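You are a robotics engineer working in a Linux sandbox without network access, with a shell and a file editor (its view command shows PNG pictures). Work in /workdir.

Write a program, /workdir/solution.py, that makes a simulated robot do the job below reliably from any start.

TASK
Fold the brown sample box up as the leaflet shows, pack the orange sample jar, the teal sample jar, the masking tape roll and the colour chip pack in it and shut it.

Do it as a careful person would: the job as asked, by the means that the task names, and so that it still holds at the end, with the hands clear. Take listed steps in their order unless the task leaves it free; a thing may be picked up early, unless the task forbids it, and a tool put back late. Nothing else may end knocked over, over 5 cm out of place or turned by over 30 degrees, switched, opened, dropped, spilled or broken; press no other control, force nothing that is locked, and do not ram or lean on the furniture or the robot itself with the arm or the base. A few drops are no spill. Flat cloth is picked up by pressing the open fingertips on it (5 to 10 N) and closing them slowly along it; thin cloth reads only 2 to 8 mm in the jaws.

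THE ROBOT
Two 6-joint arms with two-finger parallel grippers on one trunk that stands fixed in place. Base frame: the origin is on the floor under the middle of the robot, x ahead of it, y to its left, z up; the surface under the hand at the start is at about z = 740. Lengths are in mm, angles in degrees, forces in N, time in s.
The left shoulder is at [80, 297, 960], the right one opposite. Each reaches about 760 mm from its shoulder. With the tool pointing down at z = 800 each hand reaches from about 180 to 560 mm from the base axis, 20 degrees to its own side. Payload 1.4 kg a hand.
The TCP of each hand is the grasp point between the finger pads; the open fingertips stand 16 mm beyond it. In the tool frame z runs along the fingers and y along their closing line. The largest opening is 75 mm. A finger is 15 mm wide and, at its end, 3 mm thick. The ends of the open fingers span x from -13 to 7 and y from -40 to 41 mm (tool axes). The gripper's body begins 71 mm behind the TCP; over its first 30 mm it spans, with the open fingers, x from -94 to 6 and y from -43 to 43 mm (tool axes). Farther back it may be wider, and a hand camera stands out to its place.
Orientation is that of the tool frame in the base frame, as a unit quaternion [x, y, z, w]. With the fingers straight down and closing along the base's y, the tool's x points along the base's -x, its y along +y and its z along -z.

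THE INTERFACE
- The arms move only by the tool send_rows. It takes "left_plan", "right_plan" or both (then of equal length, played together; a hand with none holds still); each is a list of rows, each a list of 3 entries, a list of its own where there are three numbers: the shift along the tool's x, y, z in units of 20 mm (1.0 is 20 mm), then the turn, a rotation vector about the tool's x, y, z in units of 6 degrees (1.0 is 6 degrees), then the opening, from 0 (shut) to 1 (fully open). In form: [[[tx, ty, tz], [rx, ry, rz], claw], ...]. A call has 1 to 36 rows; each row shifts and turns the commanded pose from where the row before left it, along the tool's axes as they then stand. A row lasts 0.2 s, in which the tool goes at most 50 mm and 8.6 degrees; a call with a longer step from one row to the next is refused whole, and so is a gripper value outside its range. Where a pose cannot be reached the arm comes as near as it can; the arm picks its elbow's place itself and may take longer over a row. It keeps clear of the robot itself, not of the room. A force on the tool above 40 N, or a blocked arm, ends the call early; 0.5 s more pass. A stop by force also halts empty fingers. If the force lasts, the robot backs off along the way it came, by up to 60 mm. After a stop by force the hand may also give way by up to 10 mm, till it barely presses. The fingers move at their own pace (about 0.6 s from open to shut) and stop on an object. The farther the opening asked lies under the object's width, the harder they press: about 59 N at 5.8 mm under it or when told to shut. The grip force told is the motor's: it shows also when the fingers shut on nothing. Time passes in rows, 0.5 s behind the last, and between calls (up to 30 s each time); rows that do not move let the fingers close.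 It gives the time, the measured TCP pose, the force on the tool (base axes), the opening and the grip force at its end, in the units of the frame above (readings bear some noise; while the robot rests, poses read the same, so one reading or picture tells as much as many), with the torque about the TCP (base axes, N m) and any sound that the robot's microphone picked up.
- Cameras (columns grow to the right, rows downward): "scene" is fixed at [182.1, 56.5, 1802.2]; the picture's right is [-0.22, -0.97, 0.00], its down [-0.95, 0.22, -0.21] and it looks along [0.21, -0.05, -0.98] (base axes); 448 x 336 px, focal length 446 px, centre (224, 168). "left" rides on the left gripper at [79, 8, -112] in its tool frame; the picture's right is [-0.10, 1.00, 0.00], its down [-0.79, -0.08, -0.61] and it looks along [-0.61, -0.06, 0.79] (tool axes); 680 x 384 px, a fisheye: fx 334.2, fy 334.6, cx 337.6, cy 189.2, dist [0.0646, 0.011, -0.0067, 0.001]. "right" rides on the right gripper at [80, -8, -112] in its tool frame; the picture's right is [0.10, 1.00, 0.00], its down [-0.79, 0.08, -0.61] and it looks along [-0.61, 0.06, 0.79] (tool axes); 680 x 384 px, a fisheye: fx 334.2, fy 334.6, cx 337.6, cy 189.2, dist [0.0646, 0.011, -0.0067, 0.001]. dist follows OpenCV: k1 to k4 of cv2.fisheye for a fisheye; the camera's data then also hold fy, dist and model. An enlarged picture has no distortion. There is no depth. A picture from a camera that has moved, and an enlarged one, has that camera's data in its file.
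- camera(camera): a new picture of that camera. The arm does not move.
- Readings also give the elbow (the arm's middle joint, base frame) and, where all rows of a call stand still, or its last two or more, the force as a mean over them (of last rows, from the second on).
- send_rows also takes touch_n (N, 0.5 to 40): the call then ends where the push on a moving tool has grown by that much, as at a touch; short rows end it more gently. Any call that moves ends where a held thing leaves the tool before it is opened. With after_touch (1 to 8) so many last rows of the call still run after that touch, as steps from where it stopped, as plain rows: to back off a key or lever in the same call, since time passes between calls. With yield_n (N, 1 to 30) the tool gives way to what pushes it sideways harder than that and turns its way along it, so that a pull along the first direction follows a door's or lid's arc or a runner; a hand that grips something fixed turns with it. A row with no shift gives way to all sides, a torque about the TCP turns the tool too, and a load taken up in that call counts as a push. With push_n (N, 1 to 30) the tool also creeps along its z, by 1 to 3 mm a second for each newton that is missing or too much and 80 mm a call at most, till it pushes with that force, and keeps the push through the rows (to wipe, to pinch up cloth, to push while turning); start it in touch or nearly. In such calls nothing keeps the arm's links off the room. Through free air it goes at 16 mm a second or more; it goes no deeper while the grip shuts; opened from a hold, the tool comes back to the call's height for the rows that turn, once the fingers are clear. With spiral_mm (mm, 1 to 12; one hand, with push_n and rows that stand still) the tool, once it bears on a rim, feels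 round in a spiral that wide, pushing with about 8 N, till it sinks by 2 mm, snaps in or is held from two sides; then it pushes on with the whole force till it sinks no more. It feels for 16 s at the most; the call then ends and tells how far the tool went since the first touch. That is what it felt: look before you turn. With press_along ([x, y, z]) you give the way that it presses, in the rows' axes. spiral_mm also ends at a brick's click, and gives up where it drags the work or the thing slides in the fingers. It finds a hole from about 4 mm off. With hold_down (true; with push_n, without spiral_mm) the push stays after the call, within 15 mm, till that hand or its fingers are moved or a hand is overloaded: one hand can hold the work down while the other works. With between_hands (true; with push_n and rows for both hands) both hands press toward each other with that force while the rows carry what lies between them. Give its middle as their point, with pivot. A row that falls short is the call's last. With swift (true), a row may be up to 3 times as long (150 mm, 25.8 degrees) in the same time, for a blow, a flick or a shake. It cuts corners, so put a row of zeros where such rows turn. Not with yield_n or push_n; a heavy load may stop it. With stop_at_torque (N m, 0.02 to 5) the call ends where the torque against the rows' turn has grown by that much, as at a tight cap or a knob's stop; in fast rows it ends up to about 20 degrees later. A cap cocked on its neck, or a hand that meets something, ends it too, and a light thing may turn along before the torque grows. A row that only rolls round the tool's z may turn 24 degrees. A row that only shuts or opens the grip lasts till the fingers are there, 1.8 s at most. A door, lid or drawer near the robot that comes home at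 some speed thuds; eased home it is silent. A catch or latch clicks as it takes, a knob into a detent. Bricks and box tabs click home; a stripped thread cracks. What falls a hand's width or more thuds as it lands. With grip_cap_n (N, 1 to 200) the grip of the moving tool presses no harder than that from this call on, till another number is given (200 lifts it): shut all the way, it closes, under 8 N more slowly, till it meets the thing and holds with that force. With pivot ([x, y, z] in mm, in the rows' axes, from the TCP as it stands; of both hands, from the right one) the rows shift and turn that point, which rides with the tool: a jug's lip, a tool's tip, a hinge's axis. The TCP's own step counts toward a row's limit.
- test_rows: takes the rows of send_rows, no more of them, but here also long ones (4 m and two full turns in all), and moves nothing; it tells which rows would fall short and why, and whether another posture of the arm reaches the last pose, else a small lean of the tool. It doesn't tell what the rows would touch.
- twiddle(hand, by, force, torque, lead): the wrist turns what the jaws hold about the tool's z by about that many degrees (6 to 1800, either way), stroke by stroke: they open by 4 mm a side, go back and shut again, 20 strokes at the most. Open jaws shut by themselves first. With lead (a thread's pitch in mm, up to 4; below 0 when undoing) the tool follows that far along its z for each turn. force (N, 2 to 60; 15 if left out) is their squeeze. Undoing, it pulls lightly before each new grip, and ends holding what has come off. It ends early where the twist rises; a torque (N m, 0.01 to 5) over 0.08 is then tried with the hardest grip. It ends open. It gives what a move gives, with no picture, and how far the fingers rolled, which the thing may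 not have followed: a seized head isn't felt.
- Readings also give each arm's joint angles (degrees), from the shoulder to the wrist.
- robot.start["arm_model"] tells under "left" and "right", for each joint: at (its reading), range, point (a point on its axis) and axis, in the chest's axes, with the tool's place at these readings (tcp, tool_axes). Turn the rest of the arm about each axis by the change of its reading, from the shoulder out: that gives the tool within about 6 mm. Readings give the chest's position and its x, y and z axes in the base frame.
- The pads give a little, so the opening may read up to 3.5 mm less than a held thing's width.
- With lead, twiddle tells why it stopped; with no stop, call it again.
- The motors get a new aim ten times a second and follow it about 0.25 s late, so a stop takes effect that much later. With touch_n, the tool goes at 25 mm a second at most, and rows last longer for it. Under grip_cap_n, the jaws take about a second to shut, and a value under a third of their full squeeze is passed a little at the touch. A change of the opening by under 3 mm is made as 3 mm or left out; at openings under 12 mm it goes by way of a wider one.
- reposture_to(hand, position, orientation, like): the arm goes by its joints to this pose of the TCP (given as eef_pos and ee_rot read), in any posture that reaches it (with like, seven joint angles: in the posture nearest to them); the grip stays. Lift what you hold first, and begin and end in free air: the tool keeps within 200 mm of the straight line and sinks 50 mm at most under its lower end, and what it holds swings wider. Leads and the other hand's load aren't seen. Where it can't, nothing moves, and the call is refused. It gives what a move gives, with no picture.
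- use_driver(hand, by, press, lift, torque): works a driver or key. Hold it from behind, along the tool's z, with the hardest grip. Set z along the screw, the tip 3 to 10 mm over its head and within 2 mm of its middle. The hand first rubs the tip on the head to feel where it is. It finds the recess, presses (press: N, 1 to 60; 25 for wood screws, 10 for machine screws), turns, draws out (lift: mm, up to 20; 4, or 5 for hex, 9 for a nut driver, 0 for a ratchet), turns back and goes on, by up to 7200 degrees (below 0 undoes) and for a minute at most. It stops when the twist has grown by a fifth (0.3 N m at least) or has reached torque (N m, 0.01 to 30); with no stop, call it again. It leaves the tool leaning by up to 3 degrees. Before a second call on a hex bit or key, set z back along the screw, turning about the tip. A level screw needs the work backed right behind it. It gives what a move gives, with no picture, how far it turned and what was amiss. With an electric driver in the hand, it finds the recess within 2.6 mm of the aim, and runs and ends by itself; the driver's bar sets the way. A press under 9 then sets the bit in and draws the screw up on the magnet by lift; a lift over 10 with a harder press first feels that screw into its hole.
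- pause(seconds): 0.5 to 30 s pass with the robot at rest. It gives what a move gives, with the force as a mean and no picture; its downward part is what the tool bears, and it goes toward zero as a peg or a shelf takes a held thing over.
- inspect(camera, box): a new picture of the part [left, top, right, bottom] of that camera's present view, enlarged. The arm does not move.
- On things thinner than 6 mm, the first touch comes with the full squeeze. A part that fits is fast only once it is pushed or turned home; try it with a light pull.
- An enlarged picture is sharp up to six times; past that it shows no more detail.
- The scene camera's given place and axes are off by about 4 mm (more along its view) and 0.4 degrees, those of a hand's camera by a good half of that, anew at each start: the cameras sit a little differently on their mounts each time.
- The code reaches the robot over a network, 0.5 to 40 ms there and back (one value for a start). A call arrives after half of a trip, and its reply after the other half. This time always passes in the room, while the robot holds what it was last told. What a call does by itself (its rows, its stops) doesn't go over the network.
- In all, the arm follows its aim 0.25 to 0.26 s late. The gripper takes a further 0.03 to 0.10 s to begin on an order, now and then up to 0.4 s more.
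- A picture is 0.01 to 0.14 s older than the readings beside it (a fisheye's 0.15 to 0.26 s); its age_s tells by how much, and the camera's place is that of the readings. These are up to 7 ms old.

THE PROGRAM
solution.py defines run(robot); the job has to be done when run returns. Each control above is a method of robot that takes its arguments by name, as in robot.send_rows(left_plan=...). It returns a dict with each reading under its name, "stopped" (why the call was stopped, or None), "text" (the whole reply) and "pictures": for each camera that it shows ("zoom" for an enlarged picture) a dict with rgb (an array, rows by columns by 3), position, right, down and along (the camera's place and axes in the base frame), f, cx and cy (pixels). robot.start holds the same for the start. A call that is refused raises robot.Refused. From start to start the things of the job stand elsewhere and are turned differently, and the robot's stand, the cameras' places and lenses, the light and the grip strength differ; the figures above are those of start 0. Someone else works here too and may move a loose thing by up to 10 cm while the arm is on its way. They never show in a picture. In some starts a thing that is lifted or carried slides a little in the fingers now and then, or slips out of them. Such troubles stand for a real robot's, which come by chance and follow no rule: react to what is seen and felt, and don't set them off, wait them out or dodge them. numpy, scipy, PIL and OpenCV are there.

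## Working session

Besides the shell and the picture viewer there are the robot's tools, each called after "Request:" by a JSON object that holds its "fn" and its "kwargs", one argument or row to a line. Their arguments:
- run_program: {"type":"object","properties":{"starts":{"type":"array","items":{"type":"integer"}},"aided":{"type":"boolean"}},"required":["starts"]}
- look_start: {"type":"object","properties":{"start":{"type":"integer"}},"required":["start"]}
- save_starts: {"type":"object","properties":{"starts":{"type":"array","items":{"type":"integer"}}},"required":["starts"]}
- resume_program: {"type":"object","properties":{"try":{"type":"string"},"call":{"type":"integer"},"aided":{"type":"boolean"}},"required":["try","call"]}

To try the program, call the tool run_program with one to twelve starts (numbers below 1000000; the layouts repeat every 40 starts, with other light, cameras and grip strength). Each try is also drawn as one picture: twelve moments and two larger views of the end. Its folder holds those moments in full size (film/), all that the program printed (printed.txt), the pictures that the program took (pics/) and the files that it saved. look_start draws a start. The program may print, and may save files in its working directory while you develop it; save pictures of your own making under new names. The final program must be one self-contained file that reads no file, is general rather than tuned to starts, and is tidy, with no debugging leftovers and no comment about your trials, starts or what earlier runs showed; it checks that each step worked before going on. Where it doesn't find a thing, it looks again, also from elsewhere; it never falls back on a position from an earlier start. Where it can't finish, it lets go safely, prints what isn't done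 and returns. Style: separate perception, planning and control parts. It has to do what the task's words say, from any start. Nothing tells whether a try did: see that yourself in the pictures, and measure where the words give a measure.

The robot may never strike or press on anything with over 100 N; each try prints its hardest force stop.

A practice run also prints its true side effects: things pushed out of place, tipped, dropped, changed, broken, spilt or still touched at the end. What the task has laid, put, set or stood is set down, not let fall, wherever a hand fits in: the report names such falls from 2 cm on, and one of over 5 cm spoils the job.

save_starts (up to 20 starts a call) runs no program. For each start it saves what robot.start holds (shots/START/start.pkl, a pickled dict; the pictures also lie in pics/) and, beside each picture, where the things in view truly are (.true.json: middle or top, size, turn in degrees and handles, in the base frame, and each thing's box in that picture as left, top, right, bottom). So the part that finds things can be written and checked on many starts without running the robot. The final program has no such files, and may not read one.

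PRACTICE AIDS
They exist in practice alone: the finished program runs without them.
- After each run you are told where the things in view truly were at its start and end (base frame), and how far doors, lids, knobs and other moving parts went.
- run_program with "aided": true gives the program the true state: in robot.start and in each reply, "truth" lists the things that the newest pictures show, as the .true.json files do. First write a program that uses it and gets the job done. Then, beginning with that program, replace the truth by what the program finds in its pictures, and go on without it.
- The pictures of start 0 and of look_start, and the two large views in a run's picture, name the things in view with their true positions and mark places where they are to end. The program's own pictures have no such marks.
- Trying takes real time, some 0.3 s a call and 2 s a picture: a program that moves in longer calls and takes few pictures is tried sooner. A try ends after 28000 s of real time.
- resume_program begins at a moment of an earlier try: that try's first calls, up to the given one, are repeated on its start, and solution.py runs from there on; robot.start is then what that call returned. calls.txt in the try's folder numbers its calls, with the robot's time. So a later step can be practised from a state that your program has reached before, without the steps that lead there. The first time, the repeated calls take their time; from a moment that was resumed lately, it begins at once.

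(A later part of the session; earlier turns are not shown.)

```bash
cd /workdir && ls && wc -l src/*.py exp/*.py tools/*.py && cat b.sh
```

```text
__pycache__
b.sh
build.sh
exp
pics
runs
shots
solution.py
src
start0
tmp
tools
    70 src/ctl0.py
   133 src/ctl1.py
   167 src/ctl2.py
    61 src/dev.py
    20 src/dev2.py
   115 src/kin.py
    85 src/model.py
   244 src/skills.py
    29 exp/e1.py
     8 exp/e10.py
    10 exp/e11.py
    10 exp/e12.py
     8 exp/e13.py
     7 exp/e14.py
    15 exp/e15.py
    24 exp/e16.py
     7 exp/e17.py
    20 exp/e18.py
    11 exp/e19.py
    32 exp/e2.py
    14 exp/e20.py
    13 exp/e21.py
    17 exp/e22.py
     8 exp/e23.py
    55 exp/e24.py
    19 exp/e25.py
    26 exp/e26.py
    28 exp/e27.py
     6 exp/e28.py
    49 exp/e29.py
    34 exp/e3.py
     9 exp/e30.py
    14 exp/e31.py
    17 exp/e32.py
     6 exp/e33.py
    27 exp/e34.py
    44 exp/e35.py
    19 exp/e36.py
    16 exp/e37.py
    10 exp/e38.py
    21 exp/e39.py
    20 exp/e4.py
    19 exp/e40.py
    24 exp/e41.py
    17 exp/e42.py
    23 exp/e43.py
    21 exp/e5.py
    20 exp/e6.py
    26 exp/e7.py
    17 exp/e8.py
    10 exp/e9.py
    46 exp/flatfit.py
    40 exp/front.py
    20 exp/hoist.py
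    93 exp/lid.py
    28 exp/over.py
    14 exp/pinch.py
   141 exp/pinch2.py
    19 exp/press.py
    49 exp/turn.py
    58 tools/cal1.py
    35 tools/cal2.py
    24 tools/cal3.py
    10 tools/cat.py
    36 tools/clear.py
    24 tools/dev.py
    12 tools/kp.py
    20 tools/kp2.py
     9 tools/kp3.py
    13 tools/layouts.py
    17 tools/reach.py
    24 tools/rect.py
    10 tools/sheet.py
     9 tools/tk.py
    18 tools/tops.py
  2494 total
#!/bin/bash
cd /workdir; cat src/kin.py src/model.py src/ctl2.py src/skills.py src/dev.py src/dev2.py "$@" > solution.py; python3 -m py_compile solution.py
```

```bash
cd /workdir && cat src/kin.py src/model.py src/ctl2.py
```

```text
import re

import numpy as np
import cv2
from scipy import ndimage
from scipy.optimize import least_squares
from scipy.spatial.transform import Rotation

X, Y, Z = np.eye(3)


def unit(v):
    v = np.asarray(v, float)
    return v / np.linalg.norm(v)


def rot(axis, degrees):
    return cv2.Rodrigues(unit(axis) * np.radians(degrees))[0]


def rotvec(R):
    return Rotation.from_matrix(R).as_rotvec()


def pose(p=(0, 0, 0), R=None):
    T = np.eye(4)
    T[:3, 3] = p
    if R is not None:
        T[:3, :3] = R
    return T


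def inv(T):
    return pose(-T[:3, :3].T @ T[:3, 3], T[:3, :3].T)


def apply(T, points):
    return np.asarray(points, float) @ T[:3, :3].T + T[:3, 3]


def about(point, axis, degrees):
    R = rot(axis, degrees)
    return pose(point - R @ point, R)


def axes(z, x):
    """Tool orientation whose fingers point along z and whose camera side faces x."""
    z = unit(z)
    x = unit(np.asarray(x, float) - np.dot(x, z) * z)
    return np.column_stack([x, np.cross(z, x), z])


def blend(A, B, s):
    R = A[:3, :3] @ Rotation.from_rotvec(s * rotvec(A[:3, :3].T @ B[:3, :3])).as_matrix()
    return pose((1 - s) * A[:3, 3] + s * B[:3, 3], R)


def gap(A, B):
    return np.linalg.norm(A[:3, 3] - B[:3, 3]), np.degrees(np.linalg.norm(rotvec(A[:3, :3].T @ B[:3, :3])))


LIMITS = np.array([[-148, 173], [-88, 118], [2, 175], [-88, 88], [2, 178], [-118, 118]], float)
SIDE = {'left': 1, 'right': -1}


def joints(hand, T):
    """Elbow-up joint angles for a tool pose and their least margin (degrees; negative: out of reach)."""
    s = SIDE[hand]
    R = T[:3, :3]
    w = T[:3, 3] - 166.3 * R[:, 2] - 44 * R[:, 0] - [60, 300 * s, 960]
    yaw = np.arctan2(w[1], w[0])
    c, n = np.cos(yaw), np.sin(yaw)
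    Rl = np.array([[c, n, 0], [-n, c, 0], [0, 0, 1]]) @ R
    z = Rl[:, 2]
    pitch = np.arctan2(z[0], z[2]) % (2 * np.pi)
    swing = np.arccos(np.clip(-s * z[1], -1, 1))
    e = np.array([np.cos(pitch), 0, -np.sin(pitch)])
    roll = s * np.arctan2(Rl[:, 1] @ e, Rl[:, 0] @ e)
    r, h = np.hypot(w[0], w[1]) - 20 - 74 * np.sin(pitch), w[2] - 74 * np.cos(pitch)
    a, b, crank = 264.0, np.hypot(60, 245), np.arctan2(60, 245)
    d = np.hypot(r, h)
    bend = np.arccos(np.clip((d * d - a * a - b * b) / (2 * a * b), -1, 1))
    shoulder = np.arctan2(r, h) - np.arctan2(b * np.sin(bend), a + b * np.cos(bend))
    elbow = bend + crank
    q = np.degrees([-s * yaw, shoulder, elbow, pitch - shoulder - elbow, swing, roll])
    margin = min((q - LIMITS[:, 0]).min(), (LIMITS[:, 1] - q).min(), (a + b - d) / 2)
    return q, margin


def linkage(hand, q):
    """Tool pose for six joint angles, with a point on each joint's axis and that axis."""
    s = SIDE[hand]
    rest = np.array([[60, 300 * s, 960], [80, 300 * s, 960], [80, 300 * s, 1224], [20, 300 * s, 1469],
                     [20, 300 * s, 1543], [20, 300 * s, 1543]], float)
    T, points, directions = np.eye(4), [], []
    for point, axis, angle in zip(rest, (-s * Z, Y, Y, Y, -s * X, Y), q):
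        points.append(apply(T, point))
        directions.append(T[:3, :3] @ axis)
        T = T @ about(point, axis, angle)
    return T @ pose([64, 133.7 * s, 1543], axes(-s * Y, X)), np.array(points), np.array(directions)


def chain(hand, q):
    return linkage(hand, q)[0]


def joint_torques(hand, q, wrench):
    """Torques (N m) with which the tool exerts a force (N) and a moment about the TCP (N mm)."""
    T, points, directions = linkage(hand, q)
    return ((np.cross(T[:3, 3] - points, wrench[:3]) + wrench[3:]) * directions).sum(1) / 1000


def nudge(x):
    """Small pose from three shifts (mm) and three turns (degrees)."""
    return pose(x[:3], cv2.Rodrigues(np.radians(np.array(x[3:6], float)))[0])


TABLE = 740.0
CARD = 3.0


def mirrored(half):
    return half + [(-u, v) for u, v in half[::-1]]


def build_panels():
    """name -> (parent, point on the crease, crease axis, outline) in the flat blank's frame."""
    panels = {
        'base': (None, None, None, mirrored([(91.5, -86.6), (91.5, 86.6)])),
        'front': ('base', (0, 86.6), X, mirrored([(91.5, 86.6), (93.3, 93), (93.3, 139.6)])),
        'top': ('front', (0, 139.6), X, mirrored([(89.3, 139.6), (89.0, 146.4)])),
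        'inner': ('top', (0, 146.4), X, mirrored([(89.0, 146.4), (86.2, 198.2)])),
        'back': ('base', (0, -86.6), -X, mirrored([(91.8, -139.3), (91.8, -86.6)])),
        'lid': ('back', (0, -139.3), -X, mirrored([(88, -302.5), (88, -139.3)])),
        'flap': ('lid', (0, -302.5), -X, mirrored([(70.8, -348.2), (82.5, -302.5)])),
    }
    wing = [(87.1, -296.3), (132.2, -279.3), (132.2, -197), (124, -179.7), (114.8, -164.3), (105.8, -154.5),
            (96.7, -148.3), (87.1, -146.7)]
    ear = [(95.2, 83.3), (143.3, 83.3), (143.3, 123.5), (133.4, 143.6), (95.2, 143.6)]
    for name, s in (('far', 1), ('near', -1)):
        side = [(91.5, -84), (145, -84), (145, 84), (91.5, 84)]
        panels[name] = ('base', (91.5 * s, 0), -s * Y, [(s * u, v) for u, v in side][::s])
        panels[name + ' wing'] = ('lid', (87.1 * s, 0), -s * Y, [(s * u, v) for u, v in wing][::s])
        for end, t in (('front', 1), ('back', -1)):
            panels[f'{name} {end} ear'] = (name, (0, 83.3 * t), t * X, [(s * u, t * v) for u, v in ear][::s * t])
    return panels


PANELS = build_panels()


def panel_poses(B, angles):
    """Pose of each panel (flat frame, z = 0 in the middle of the card) for a box pose and crease angles."""
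    poses = {}
    for name, (parent, point, axis, _) in PANELS.items():
        poses[name] = B if parent is None else poses[parent] @ about(np.array([*point, 0.0]), axis, angles.get(name, 0))
    return poses


def box_pose(x, y, turn):
    return pose([x, y, TABLE + CARD / 2], rot(Z, turn))


class View:
    """A picture with its camera."""

    def __init__(self, picture):
        self.rgb = picture['rgb']
        self.T = pose(picture['position'], Rotation.from_matrix(
            np.column_stack([picture['right'], picture['down'], picture['along']])).as_matrix())
        self.f = np.array([picture['f'], picture.get('fy', picture['f'])])
        self.c = np.array([picture['cx'], picture['cy']]) - 0.5
        self.dist = picture.get('dist') if picture.get('model') == 'fisheye' else None

    def project(self, points, T=None):
        p = apply(inv(self.T if T is None else T), points)
        if self.dist is None:
            return p[..., :2] / np.maximum(p[..., 2:], 1e-3) * self.f + self.c
        r = np.maximum(np.hypot(p[..., 0], p[..., 1]), 1e-9)
        t = np.minimum(np.arctan2(r, p[..., 2]), 1.6)
        k, t2 = self.dist, t * t
        scale = t * (1 + t2 * (k[0] + t2 * (k[1] + t2 * (k[2] + t2 * k[3])))) / r
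        return p[..., :2] * scale[..., None] * self.f + self.c

    def rays(self, pixels):
        m = (np.asarray(pixels, float) - self.c) / self.f
        if self.dist is None:
            d = np.concatenate([m, np.ones_like(m[..., :1])], -1)
        else:
            r = np.maximum(np.hypot(m[..., 0], m[..., 1]), 1e-9)
            k, t = self.dist, r
            for _ in range(8):
                t2 = t * t
                t = r / (1 + t2 * (k[0] + t2 * (k[1] + t2 * (k[2] + t2 * k[3]))))
            d = np.concatenate([m * (np.sin(t) / r)[..., None], np.cos(t)[..., None]], -1)
        return d / np.linalg.norm(d, axis=-1, keepdims=True) @ self.T[:3, :3].T

    def on_plane(self, pixels, z):
        d = self.rays(pixels)
        return self.T[:3, 3] + d * ((z - self.T[2, 3]) / d[..., 2:])


HANDS = ('left', 'right')
STIFFNESS = np.array([80, 80, 80, 20, 10, 10.0])
FRICTION = np.array([0.2, 1.0, 0.65, 0.55, 0.55, 0.7])
OPEN = 75.0
TIP = 16.0


class Failure(Exception):
    """A step of the job could not be done."""


class Step:
    """A true tool pose, a jaw opening (mm) and the wrench that the tool is to exert there."""

    def __init__(self, T, jaws=None, force=(0, 0, 0), at=None, moment=(0, 0, 0), dwell=0):
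        lever = np.zeros(3) if at is None else at - T[:3, 3]
        self.T, self.jaws, self.dwell = T, jaws, dwell
        self.wrench = np.r_[force, np.cross(lever, force) + moment]


class Arm:
    """Turns true tool poses into rows for one soft arm."""

    def __init__(self, name, start):
        self.name, self.offset, self.trim = name, np.zeros(6), np.zeros(6)
        self.update(start)
        self.mount = inv(self.read) @ View(start['pictures'][name]).T
        self.jaws = min(self.width, OPEN)
        self.resync()

    def update(self, reply):
        get = lambda key: reply[f'{self.name}_{key}']
        self.read = pose(get('eef_pos'), Rotation.from_quat(get('ee_rot')).as_matrix())
        self.width, self.grip, self.force = get('width'), get('finger_force'), np.array(get('ft_force'))

    def resync(self):
        self.aim, self.goal, self.trim = self.read, Step(self.at), np.zeros(6)

    @property
    def at(self):
        return chain(self.name, joints(self.name, self.read)[0] + self.offset)

    def command(self, q, wrench):
        give = np.degrees(joint_torques(self.name, q, wrench) / STIFFNESS)
        return chain(self.name, q - self.offset + self.trim + give)

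    def plan(self, steps, stride, turn, lead):
        aims, q0 = [], joints(self.name, self.goal.T)[0]
        for step in steps:
            step = step if isinstance(step, Step) else Step(step)
            self.jaws = self.jaws if step.jaws is None else float(np.clip(step.jaws, 0, OPEN))
            far, angle = gap(self.goal.T, step.T)
            push = np.linalg.norm(step.wrench[:3] - self.goal.wrench[:3])
            count = int(np.ceil(max(far / stride, angle / turn, push / 5, 0.1)))
            for s in np.arange(1, count + 1) / count:
                q, margin = joints(self.name, blend(self.goal.T, step.T, s))
                if margin < 0:
                    raise Failure(f'the {self.name} arm cannot reach {step.T[:3, 3].round()} {q.round()}')
                self.trim = np.clip(self.trim + 2 * (q - q0), -lead * FRICTION, lead * FRICTION)
                aims.append((self.command(q, (1 - s) * self.goal.wrench + s * step.wrench), self.jaws))
                q0 = q
            aims += aims[-1:] * step.dwell
            self.goal = step
        return aims

    def correction(self):
        """Aims that overcome the friction which keeps the joints short of the goal."""
        q = joints(self.name, self.goal.T)[0]
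        error = q - joints(self.name, self.at)[0]
        held = joints(self.name, self.aim)[0] - joints(self.name, self.read)[0]
        way = np.sign(error)
        self.trim = np.where(abs(error) > 0.08, way * np.maximum(0.85 * FRICTION, way * held), 0.5 * held)
        return [(self.command(q, self.goal.wrench), self.jaws)] * 2

    def rows(self, aims):
        """Up to a call's worth of rows, each with the index of the aim that it heads for."""
        rows, last = [], self.aim
        for index, (T, jaws) in enumerate(aims):
            far, angle = gap(last, T)
            count, first = int(np.ceil(max(far / 48, angle / 8.3, 0.1))), last
            for s in np.arange(1, count + 1) / count:
                aim = blend(first, T, s)
                D, last = inv(last) @ aim, aim
                row = [(D[:3, 3] / 20).tolist(), (np.degrees(rotvec(D[:3, :3])) / 6).tolist(), jaws / OPEN]
                rows.append((row, aim, index + (s == 1)))
        return rows[:36]


class Rig:
    """Both arms and the cameras."""

    def __init__(self, robot):
        self.robot = robot
        self.arms = {name: Arm(name, robot.start) for name in HANDS}
        self.scene = View(robot.start['pictures']['scene'])

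    def call(self, control, **arguments):
        reply = getattr(self.robot, control)(**arguments)
        if 'left_eef_pos' in reply:
            for arm in self.arms.values():
                arm.update(reply)
        return reply

    def send(self, arm, aims, **options):
        """False if the arm was stopped on the way; a change in what the jaws hold does not count."""
        while aims:
            rows, targets, done = zip(*arm.rows(aims))
            reply = self.call('send_rows', **{arm.name + '_plan': list(rows)}, **options)
            if reply['stopped']:
                for other in self.arms.values():
                    other.aim = other.read
            if 'held thing left' in (reply['stopped'] or ''):
                row = re.search(r'stopped in row (\d+)', reply['text'])
                arm.aim = arm.read
                aims = aims[min(done[int(row[1]) - 1 if row else -1], len(aims) - 1):]
            elif reply['stopped'] or 'out of reach' in reply['text']:
                arm.resync()
                return False
            else:
                arm.aim, aims = targets[-1], aims[done[-1]:]
        return True

    def jaws(self, arm, width, **options):
        arm.jaws = float(width)
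        return self.send(arm, [(arm.aim, arm.jaws)], **options)

    def move(self, arm, steps, stride=25, turn=5, lead=1.0, **options):
        return self.send(arm, arm.plan(steps, stride, turn, lead), **options)

    def travel(self, arm, T, jaws=None):
        """Like move, but the wrist turns the way that its joint allows."""
        A = arm.goal.T
        q0, q1 = joints(arm.name, A)[0], joints(arm.name, T)[0]
        count = int(max(np.abs(q1 - q0).max() / 15, 1)) + 1
        steps = []
        for s in np.arange(1, count + 1) / count:
            P = chain(arm.name, (1 - s) * q0 + s * q1)
            P[2, 3] = max(P[2, 3], (1 - s) * A[2, 3] + s * T[2, 3])
            steps.append(Step(P, jaws))
        return self.move(arm, steps, stride=40, turn=8)

    def settle(self, arm, tolerance=1.0, tries=4):
        for _ in range(tries):
            if gap(arm.at, arm.goal.T)[0] < tolerance or not self.send(arm, arm.correction()):
                break

    def look(self, camera):
        return View(self.call('camera', camera=camera)['pictures'][camera])

    def zoom(self, point, half):
        centre = self.scene.project(point)
        size = np.array(self.scene.rgb.shape[1::-1])
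        reach = np.minimum(half * self.scene.f[0] / np.linalg.norm(self.scene.T[:3, 3] - point), size[0] / 2)
        reach = reach * size / size[0]
        centre = np.clip(centre, reach, size - reach)
        box = np.r_[centre - reach, centre + reach].tolist()
        return View(self.call('inspect', camera='scene', box=box)['pictures']['zoom'])


DOWN = axes(-Z, -X)


def tip_pose(tip, R, y=0.0):
    """Tool pose that puts a fingertip, y along the closing line from the middle, at a point."""
    return pose(np.asarray(tip, float) - R @ np.array([0, y, TIP]), R)
```

```bash
cd /workdir && cat src/skills.py src/dev.py src/dev2.py
```

```text
class Box:
    """Where the blank lies and how far each crease is folded."""

    def __init__(self, B):
        self.B, self.angles = B, dict.fromkeys(PANELS, 0.0)

    def at(self, u, v, z=0.0):
        return apply(self.B, [u, v, z])

    def poses(self, **changes):
        return panel_poses(self.B, {**self.angles, **changes})

    def crease(self, name, along=0.0):
        parent, point, axis, _ = PANELS[name]
        P = self.poses()[parent]
        return apply(P, np.array([*point, 0.0]) + along * np.abs(axis)), P[:3, :3] @ axis


def margin(hand, steps):
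    return min(joints(hand, step.T if isinstance(step, Step) else step)[1] for step in steps)


def eased(hand, T, room=3):
    """The pose, leant away from the shoulder about the fingertips as far as reaching it takes."""
    tip = apply(T, [0, 0, TIP])
    across = np.cross(tip - [60, 300 * SIDE[hand], 0], Z)
    for lean in range(0, 50, 2):
        leant = about(tip, across, lean) @ T
        if joints(hand, leant)[1] > room:
            return leant
    return T


class Section:
    """Finger poses in a cut across a level crease: a runs inward from it, roll leans the hand inward."""

    def __init__(self, box, name, length, along, camera, pitch=0):
        self.c, self.k = box.crease(name, along)
        self.n, self.length = np.cross(self.k, Z), length
        self.R = rot(self.n, pitch) @ axes(-Z, camera * self.k)
        self.inner = np.sign(self.R[:, 1] @ self.n)

    def spot(self, a, z=0.0):
        return self.c + a * self.n + (CARD / 2 + z) * Z

    def hand(self, tip, roll, width):
        return tip_pose(tip, rot(self.k, roll) @ self.R, self.inner * width / 2)

    def outer(self, tip, roll, width):
        return self.hand(tip, roll, -width)

    def stand(self, a, roll, width, z=0.0):
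        return self.hand(self.spot(a, z), roll, width)

    def on_panel(self, angle, radius, off=0.0):
        R = rot(self.k, angle)
        return self.c + R @ (off * Z - radius * self.n)

    def edge(self, angle):
        return self.length * np.cos(np.radians(angle)), self.length * np.sin(np.radians(angle))


class Folder:
    def __init__(self, rig, box):
        self.rig, self.box, self.arm = rig, box, rig.arms['right']

    def hover(self, T, jaws, clear=90, arm=None):
        """Goes over a pose by way of free air."""
        arm, top = arm or self.arm, TABLE + TIP + clear
        lifted = lambda A: eased(arm.name, pose([*A[:2, 3], max(A[2, 3], top)], A[:3, :3]))
        self.rig.move(arm, [lifted(arm.goal.T)])
        self.rig.travel(arm, lifted(T), jaws)
        self.rig.move(arm, [eased(arm.name, T, 1)])
        self.rig.settle(arm, 1.5)

    def seat(self, cut, angle, press=20):
        """Straddles a low panel, one fingertip in its crease and one at its edge, and takes it."""
        rig, arm, lean = self.rig, self.arm, -2.5
        wide = min(OPEN, cut.edge(angle)[0] + 15)
        self.hover(cut.stand(7, lean, wide, cut.edge(angle)[1] + 12), wide)
        rig.move(arm, [cut.stand(7, lean, wide, 3)], stride=12)
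        rig.settle(arm, 1.2)
        at = cut.spot(-8 if angle < 4 else 3)
        rig.move(arm, [Step(cut.stand(7, lean, wide), None, -press * Z, at, dwell=1)], lead=0)
        width = cut.edge(angle - lean)[0] - 4.5
        rig.move(arm, [Step(cut.stand(-2.5, lean, width + 2), None, -press * Z + 2 * cut.n, at)], lead=0)
        rig.jaws(arm, width, grip_cap_n=200)
        self.note('seated', cut)
        return width

    def lever(self, cut, width, roll, press=20, moment=350, tighten=0):
        steps = [Step(cut.stand(-2.5, r, width + 2), width - tighten * (r > 12), -press * Z + 3 * cut.n, cut.spot(-2.5),
                      cut.k * moment * min(1, r / 23)) for r in np.linspace(0, roll, 7)[1:]]
        self.rig.move(self.arm, steps, turn=4, lead=0.7)
        self.note('levered', cut)

    def lift(self, cut, angle, roll, dwell=4):
        rig, arm = self.rig, self.arm
        width = self.seat(cut, angle)
        self.lever(cut, width, roll, tighten=3.2 * (angle < 8))
        rig.call('pause', seconds=dwell)
        rig.move(arm, [Step(cut.stand(-2.5, 0.7 * roll, width + 16), width + 16, -5 * Z, cut.spot(-2.5), dwell=2),
                       cut.stand(5.5, 0.5 * roll, width + 24, 12), Step(cut.stand(7, 0, OPEN, 50), OPEN)], turn=4)
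        self.note('free', cut)

    def stand_up(self, cut, angle, last_roll, roll=25, moment=300, pauses=1):
        rig, arm = self.rig, self.arm
        width = self.seat(cut, angle)
        self.lever(cut, width, roll, press=16, moment=moment)
        depth = cut.edge(angle + 2.5)[1]
        steps = [Step(cut.stand(-2.5, roll, width + 2), width, -4 * Z, cut.spot(-2.5), cut.k * moment)]
        for w in (35, 22, 12, 3):
            turned = roll + np.degrees(np.arctan2(depth, w) + np.arcsin(CARD / np.hypot(w, depth)))
            radius = cut.length - np.sqrt(w * w + depth * depth - CARD ** 2)
            steps.append(Step(cut.hand(cut.on_panel(turned, radius, CARD / 2), roll, w), 0, -3 * Z, cut.c, cut.k * moment))
        steps[-1].dwell = 3
        rig.move(arm, steps, stride=30)
        self.note('clamped', cut)
        held = lambda r, out=0: cut.hand(cut.on_panel(90 + r, radius + out), r, 0)
        rig.move(arm, [Step(held(r), 0, -4 * Z, cut.c, cut.k * moment) for r in np.linspace(roll, last_roll, 4)[1:]])
        for _ in range(pauses):
            rig.call('pause', seconds=10 if pauses == 1 else 30)
        self.note('over', cut)
        rest = rest_angle(90 + last_roll) - 90
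        rig.move(arm, [Step(held(r), 0, -2 * Z, cut.c) for r in np.linspace(last_roll, rest, 5)[1:]])
        rig.jaws(arm, 45)
        rig.move(arm, [eased(arm.name, held(rest, 45))])
        self.note('free', cut)

    def overfold(self, cut, angle, target=139, roll=30, press=22):
        """One fingertip pins the parent while the other pushes the standing panel over toward it."""
        rig, arm = self.rig, self.arm
        a = min(46, 70 - cut.edge(angle)[0])
        self.hover(cut.stand(a, 3, OPEN, cut.length + 5), OPEN)
        rig.move(arm, [cut.stand(a, 3, OPEN, 3)], stride=15)
        rig.settle(arm, 1.5)
        pin = cut.spot(a)
        rig.move(arm, [Step(cut.stand(a, 3, OPEN), None, -press * Z, pin)], lead=0)
        rig.move(arm, [Step(cut.stand(a, r, OPEN), None, -press * Z + 7 * r / roll * cut.n, pin, cut.k * 4 * r)
                       for r in np.linspace(3, roll, 4)[1:]], turn=4, lead=0.7)
        t = np.radians(target)
        last = (a * np.sin(t) + CARD / 2 * (1 + np.cos(t))) / np.sin(t - np.radians(roll + 2)) - 5
        widths = np.linspace(OPEN, last, int((OPEN - last) / 3.5) + 1)[1:]
        rig.move(arm, [Step(cut.stand(a, roll, w - 4), w, -press * Z + 9 * cut.n, pin, cut.k * 200) for w in widths])
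        rig.call('pause', seconds=10)
        self.note('over', cut)
        rig.move(arm, [Step(cut.stand(a, roll, w), w, -press * Z, pin) for w in (40, 50, 62, OPEN)]
                 + [Step(cut.stand(a, 8, OPEN), OPEN, -10 * Z, pin), cut.stand(a, 3, OPEN, 5), cut.stand(a, 3, OPEN, 70)])
        self.note('free', cut)

    def grasp_pose(self, name, point, camera):
        """Hand that comes down the face of a standing panel to take it between the pads."""
        P = self.box.poses()[name]
        normal = P[:3, 2]
        return tip_pose(apply(P, [*point, 0]), axes(-Z + normal * normal[2], camera * np.cross(Z, normal)))

    def carry(self, name, point, B):
        """Takes a standing wall and slides the box to a new pose by it."""
        rig, arm, box = self.rig, self.arm, self.box
        move = B @ inv(box.B)
        T = max((self.grasp_pose(name, point, camera) for camera in (1, -1)), key=lambda T: margin(arm.name, [T, move @ T]))
        self.hover(T @ pose([0, 0, -45]), 40)
        rig.move(arm, [T])
        rig.settle(arm)
        rig.jaws(arm, 0)
        rig.move(arm, [move @ T], stride=12, turn=3)
        rig.settle(arm)
        rig.jaws(arm, 40)
        rig.move(arm, [move @ T @ pose([0, 0, -45])])
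        self.note('carried')

    def turn_ear(self, name, target=138, press=5, moment=90):
        rig, arm, box = self.rig, self.arm, self.box
        outline = np.array(PANELS[name][3])
        su, sv = np.sign(outline.mean(0))
        c, k = box.crease(name, 0)
        start = box.angles[name]
        options = []
        for camera in (1, -1):
            T = self.grasp_pose(name, (su * 124, sv * 120), camera)
            if T[:3, 0] @ (T[:3, 3] - c) > 0:
                T = self.grasp_pose(name, (su * 124, sv * 130), camera)
            angles = np.linspace(start, target, 15)
            fine = np.cumprod([joints(arm.name, about(c, k, a - start) @ T)[1] > 3 for a in angles])
            options.append((fine.sum(), angles[fine.sum() - 1], T))
        _, target, T = max(options, key=lambda option: option[0])
        held = lambda angle: about(c, k, angle - start) @ T
        self.hover(held(start) @ pose([0, 0, -40]), 36)
        rig.move(arm, [held(start)])
        rig.settle(arm)
        rig.jaws(arm, 0)
        rig.move(arm, [Step(held(a), 0, -press * Z, moment=k * moment) for a in np.linspace(start, target, 18)[1:]], turn=8)
        self.note('turned')
        rig.call('pause', seconds=10)
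        rest = rest_angle(target)
        rig.move(arm, [Step(held(a), 0, -press * Z * (a > rest + 5)) for a in np.linspace(target, rest, 6)[1:]], turn=8)
        rig.jaws(arm, 36)
        rig.move(arm, [eased(arm.name, held(rest) @ pose([0, 0, -45]))])
        self.note('free')

    def pin(self, v=-58, lean=10, press=25):
        rig, arm, box = self.rig, self.arm, self.box
        R = box.B[:3, :3] @ rot(X, lean) @ DOWN
        spot = box.at(-20, v, CARD / 2)
        self.hover(tip_pose(spot + 65 * Z, R), 0)
        rig.move(arm, [tip_pose(spot + 3 * Z, R)])
        rig.settle(arm, 1.5)
        rig.move(arm, [Step(tip_pose(spot, R), 0, -press * Z, spot)], lead=0)
        self.note('pinned')

    def roll_over(self, cut):
        rig, arm = self.rig, rig_left(self)
        def step(a, z, roll, width, inward=0, up=0):
            tip = cut.spot(a, z)
            return Step(cut.hand(tip, roll, width), width, inward * cut.n + up * Z, tip)
        self.hover(step(-130, 40, -45, 0).T, 0, arm=arm)
        rig.move(arm, [step(-130, 7, -45, 0)])
        rig.settle(arm, 1.5)
        self.note('behind', cut, arm=arm)
        def arc(angle):
            t = np.radians(angle)
            radius, force = np.interp(angle, (5, 45), (97, 79)), np.interp(angle, (5, 30, 100), (1, 3, 4.5))
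            return step(-radius * np.cos(t), radius * np.sin(t), np.interp(angle, (60, 106), (-45, -35)), 50 * (angle > 65),
                        force * np.sin(t + 0.4), force * np.cos(t + 0.4))
        for group in ([arc(5), arc(15)], [arc(30), arc(45)], [arc(60), arc(75)], [arc(90), arc(106)],
                      [step(30, 71, -25, 48, 4, -6)], [step(35, 60, -15, 44, 3, -9)], [step(35, 45, -5, 39, 3, -11)], [step(34, 28, 0, 36, 3, -12)],
                      [step(33, 13, 0, 35, 3, -10)], [step(22, 12, 0, 24, 2, -6)], [step(10, 12, 0, 12, 1, -5)]):
            rig.move(arm, group, stride=10, turn=4, grip_cap_n=200)
            self.note('roll', cut, arm=arm)
        rig.jaws(arm, 0)
        self.note('squeezed', cut, arm=arm)
        checkpoint(self)
        rig.jaws(arm, 25)
        self.note('opened', cut, arm=arm)


def rig_left(f):
    return f.rig.arms['left']


def rest_angle(held):
    return 0.68 * (held - 16)

import pickle, glob, sys, copy
np.set_printoptions(precision=1, suppress=True, linewidth=200)
LOG = []; TRUTH = {}; CALLS = [0]
_call = Rig.call
def call(self, control, **a):
    CALLS[0] += 1
    r = _call(self, control, **a)
    for t in r.get('truth', []): TRUTH[t['name'].replace('brown sample box ', '')] = dict(t, call=CALLS[0])
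    for line in r['text'].split('\n'):
        if control == 'send_rows' and not line.startswith(('t:', 'left_', 'right_', 'chest', 'left joints', 'right joints', 'stops so far')):
            print('   !!', CALLS[0], line[:200])
    LOG.append(dict(r, n=CALLS[0], control=control, arms={h: copy.deepcopy(a.__dict__) for h, a in self.arms.items()}))
    return r
Rig.call = call
class P(pickle.Pickler):
    def reducer_override(self, o):
        if type(o).__name__ == 'Step': return (np.array, (o.T,))
        return NotImplemented
def dump():
    P(open('log.pkl', 'wb')).dump(LOG)
def show(tag, arm):
    T, A = arm.at, arm.goal.T
    print(CALLS[0], tag, arm.name[0], 'at', T[:3, 3], 'off', T[:3, 3] - A[:3, 3], 'rot', np.degrees(rotvec(T[:3, :3] @ A[:3, :3].T)), 'F', arm.force, 'w', arm.width, arm.grip)
NAMES = {'right side': 'near', 'left side': 'far', 'front wall': 'front', 'wall top': 'top', 'inner wall': 'inner', 'back wall': 'back', 'lid': 'lid', 'tuck flap': 'flap'}
def myname(n): return NAMES.get(n) or n.replace('right', 'near').replace('left', 'far').replace('lid wing', 'wing').replace('lid ', '')
def true_angles(fresh=False): return {myname(n): t['now'] for n, t in TRUTH.items() if 'now' in t and (not fresh or t['call'] == CALLS[0])}
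def true_box():
    b = TRUTH['brown sample box']; return box_pose(*b['centre'][:2], b['yaw'] - 180)
def angles():
    b = TRUTH.get('brown sample box')
    print('   ', {n: a for n, a in true_angles(True).items() if abs(a) > 0.9}, b and (b['centre'], (b['yaw']) % 360 - 180, b['tilt'], 'old' * (b['call'] != CALLS[0])))
def restore_old(robot, run, call):
    L = pickle.load(open(glob.glob(f'/workdir/runs/{run}*')[0] + '/log.pkl', 'rb'))
    class R: start = L[0]
    g = Rig(R); g.robot = robot; CALLS[0] = call
    for h, a in g.arms.items():
        a.update(L[call]['state']); a.offset = L[call]['offset'][h]; a.aim = L[call]['aim'][h]; a.goal = Step(L[call]['goal'][h]); a.trim = L[call]['trim'][h]; a.jaws = 75 * L[call]['claw'][h]
    return g
def freeze(o):
    if isinstance(o, dict): return {k: freeze(v) for k, v in o.items()}
    if isinstance(o, list): return [freeze(v) for v in o]
    if type(o).__name__ in globals() and hasattr(o, '__dict__') and not isinstance(o, type):
        return ('@', type(o).__name__, id(o), {k: freeze(v) for k, v in o.__dict__.items() if k != 'robot'})
    return o
def thaw(o, robot, seen):
    if isinstance(o, dict): return {k: thaw(v, robot, seen) for k, v in o.items()}
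    if isinstance(o, list): return [thaw(v, robot, seen) for v in o]
    if isinstance(o, tuple) and len(o) == 4 and isinstance(o[0], str) and o[0] == '@':
        if o[2] not in seen:
            c = globals()[o[1]]; x = seen[o[2]] = c.__new__(c); x.__dict__.update(thaw(o[3], robot, seen))
            if o[1] == 'Rig': x.robot = robot
        return seen[o[2]]
    return o
def checkpoint(o, tag=''):
    print('CHECKPOINT', CALLS[0], tag)
    pickle.dump((freeze(o), TRUTH), open(f'ck{CALLS[0]}.pkl', 'wb'))
def restore(robot, run, call):
    o, t = pickle.load(open(glob.glob(f'/workdir/runs/{run}*')[0] + f'/ck{call}.pkl', 'rb'))
    TRUTH.update(t); CALLS[0] = call
    return thaw(o, robot, {})

def refresh(self):
    self.rig.zoom(self.box.at(0, -110, 30), 300)
    self.box.B = true_box(); self.box.angles.update({n: a for n, a in true_angles().items() if n in PANELS})
def note(self, tag, cut=None, arm=None):
    arm = arm or self.arm; A = arm.at; s = ''
    if cut is not None:
        t = apply(A, [0, cut.inner * arm.width / 2, 16]) - cut.spot(0)
        s = 'a %.1f z %.1f roll %.1f' % (t @ cut.n, t[2], np.degrees(np.arctan2(-A[:3, 2] @ cut.n, -A[2, 2])))
    else: s = 'off %s rot %s' % (A[:3, 3] - arm.goal.T[:3, 3], np.degrees(rotvec(A[:3, :3] @ arm.goal.T[:3, :3].T)))
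    self.rig.zoom(self.box.at(0, -110, 30), 300)
    old = LAST.copy(); now = true_angles(); LAST.update(now)
    b = TRUTH['brown sample box']
    print(CALLS[0], tag, s, 'w %.1f g %.0f F' % (arm.width, arm.grip), arm.force.round(), {n: a for n, a in now.items() if abs(a - old.get(n, 0)) > 0.6}, b['centre'], b['yaw'] % 360 - 180, b['tilt'] or '', 'old' * (b['call'] != CALLS[0]))
LAST = {}
Folder.refresh = refresh; Folder.note = note
def resume(robot, run, call):
    o = restore(robot, run, call)
    if isinstance(o, Rig): o = Folder(o, Box(true_box()))
    o.refresh(); LAST.update(true_angles()); return o
```

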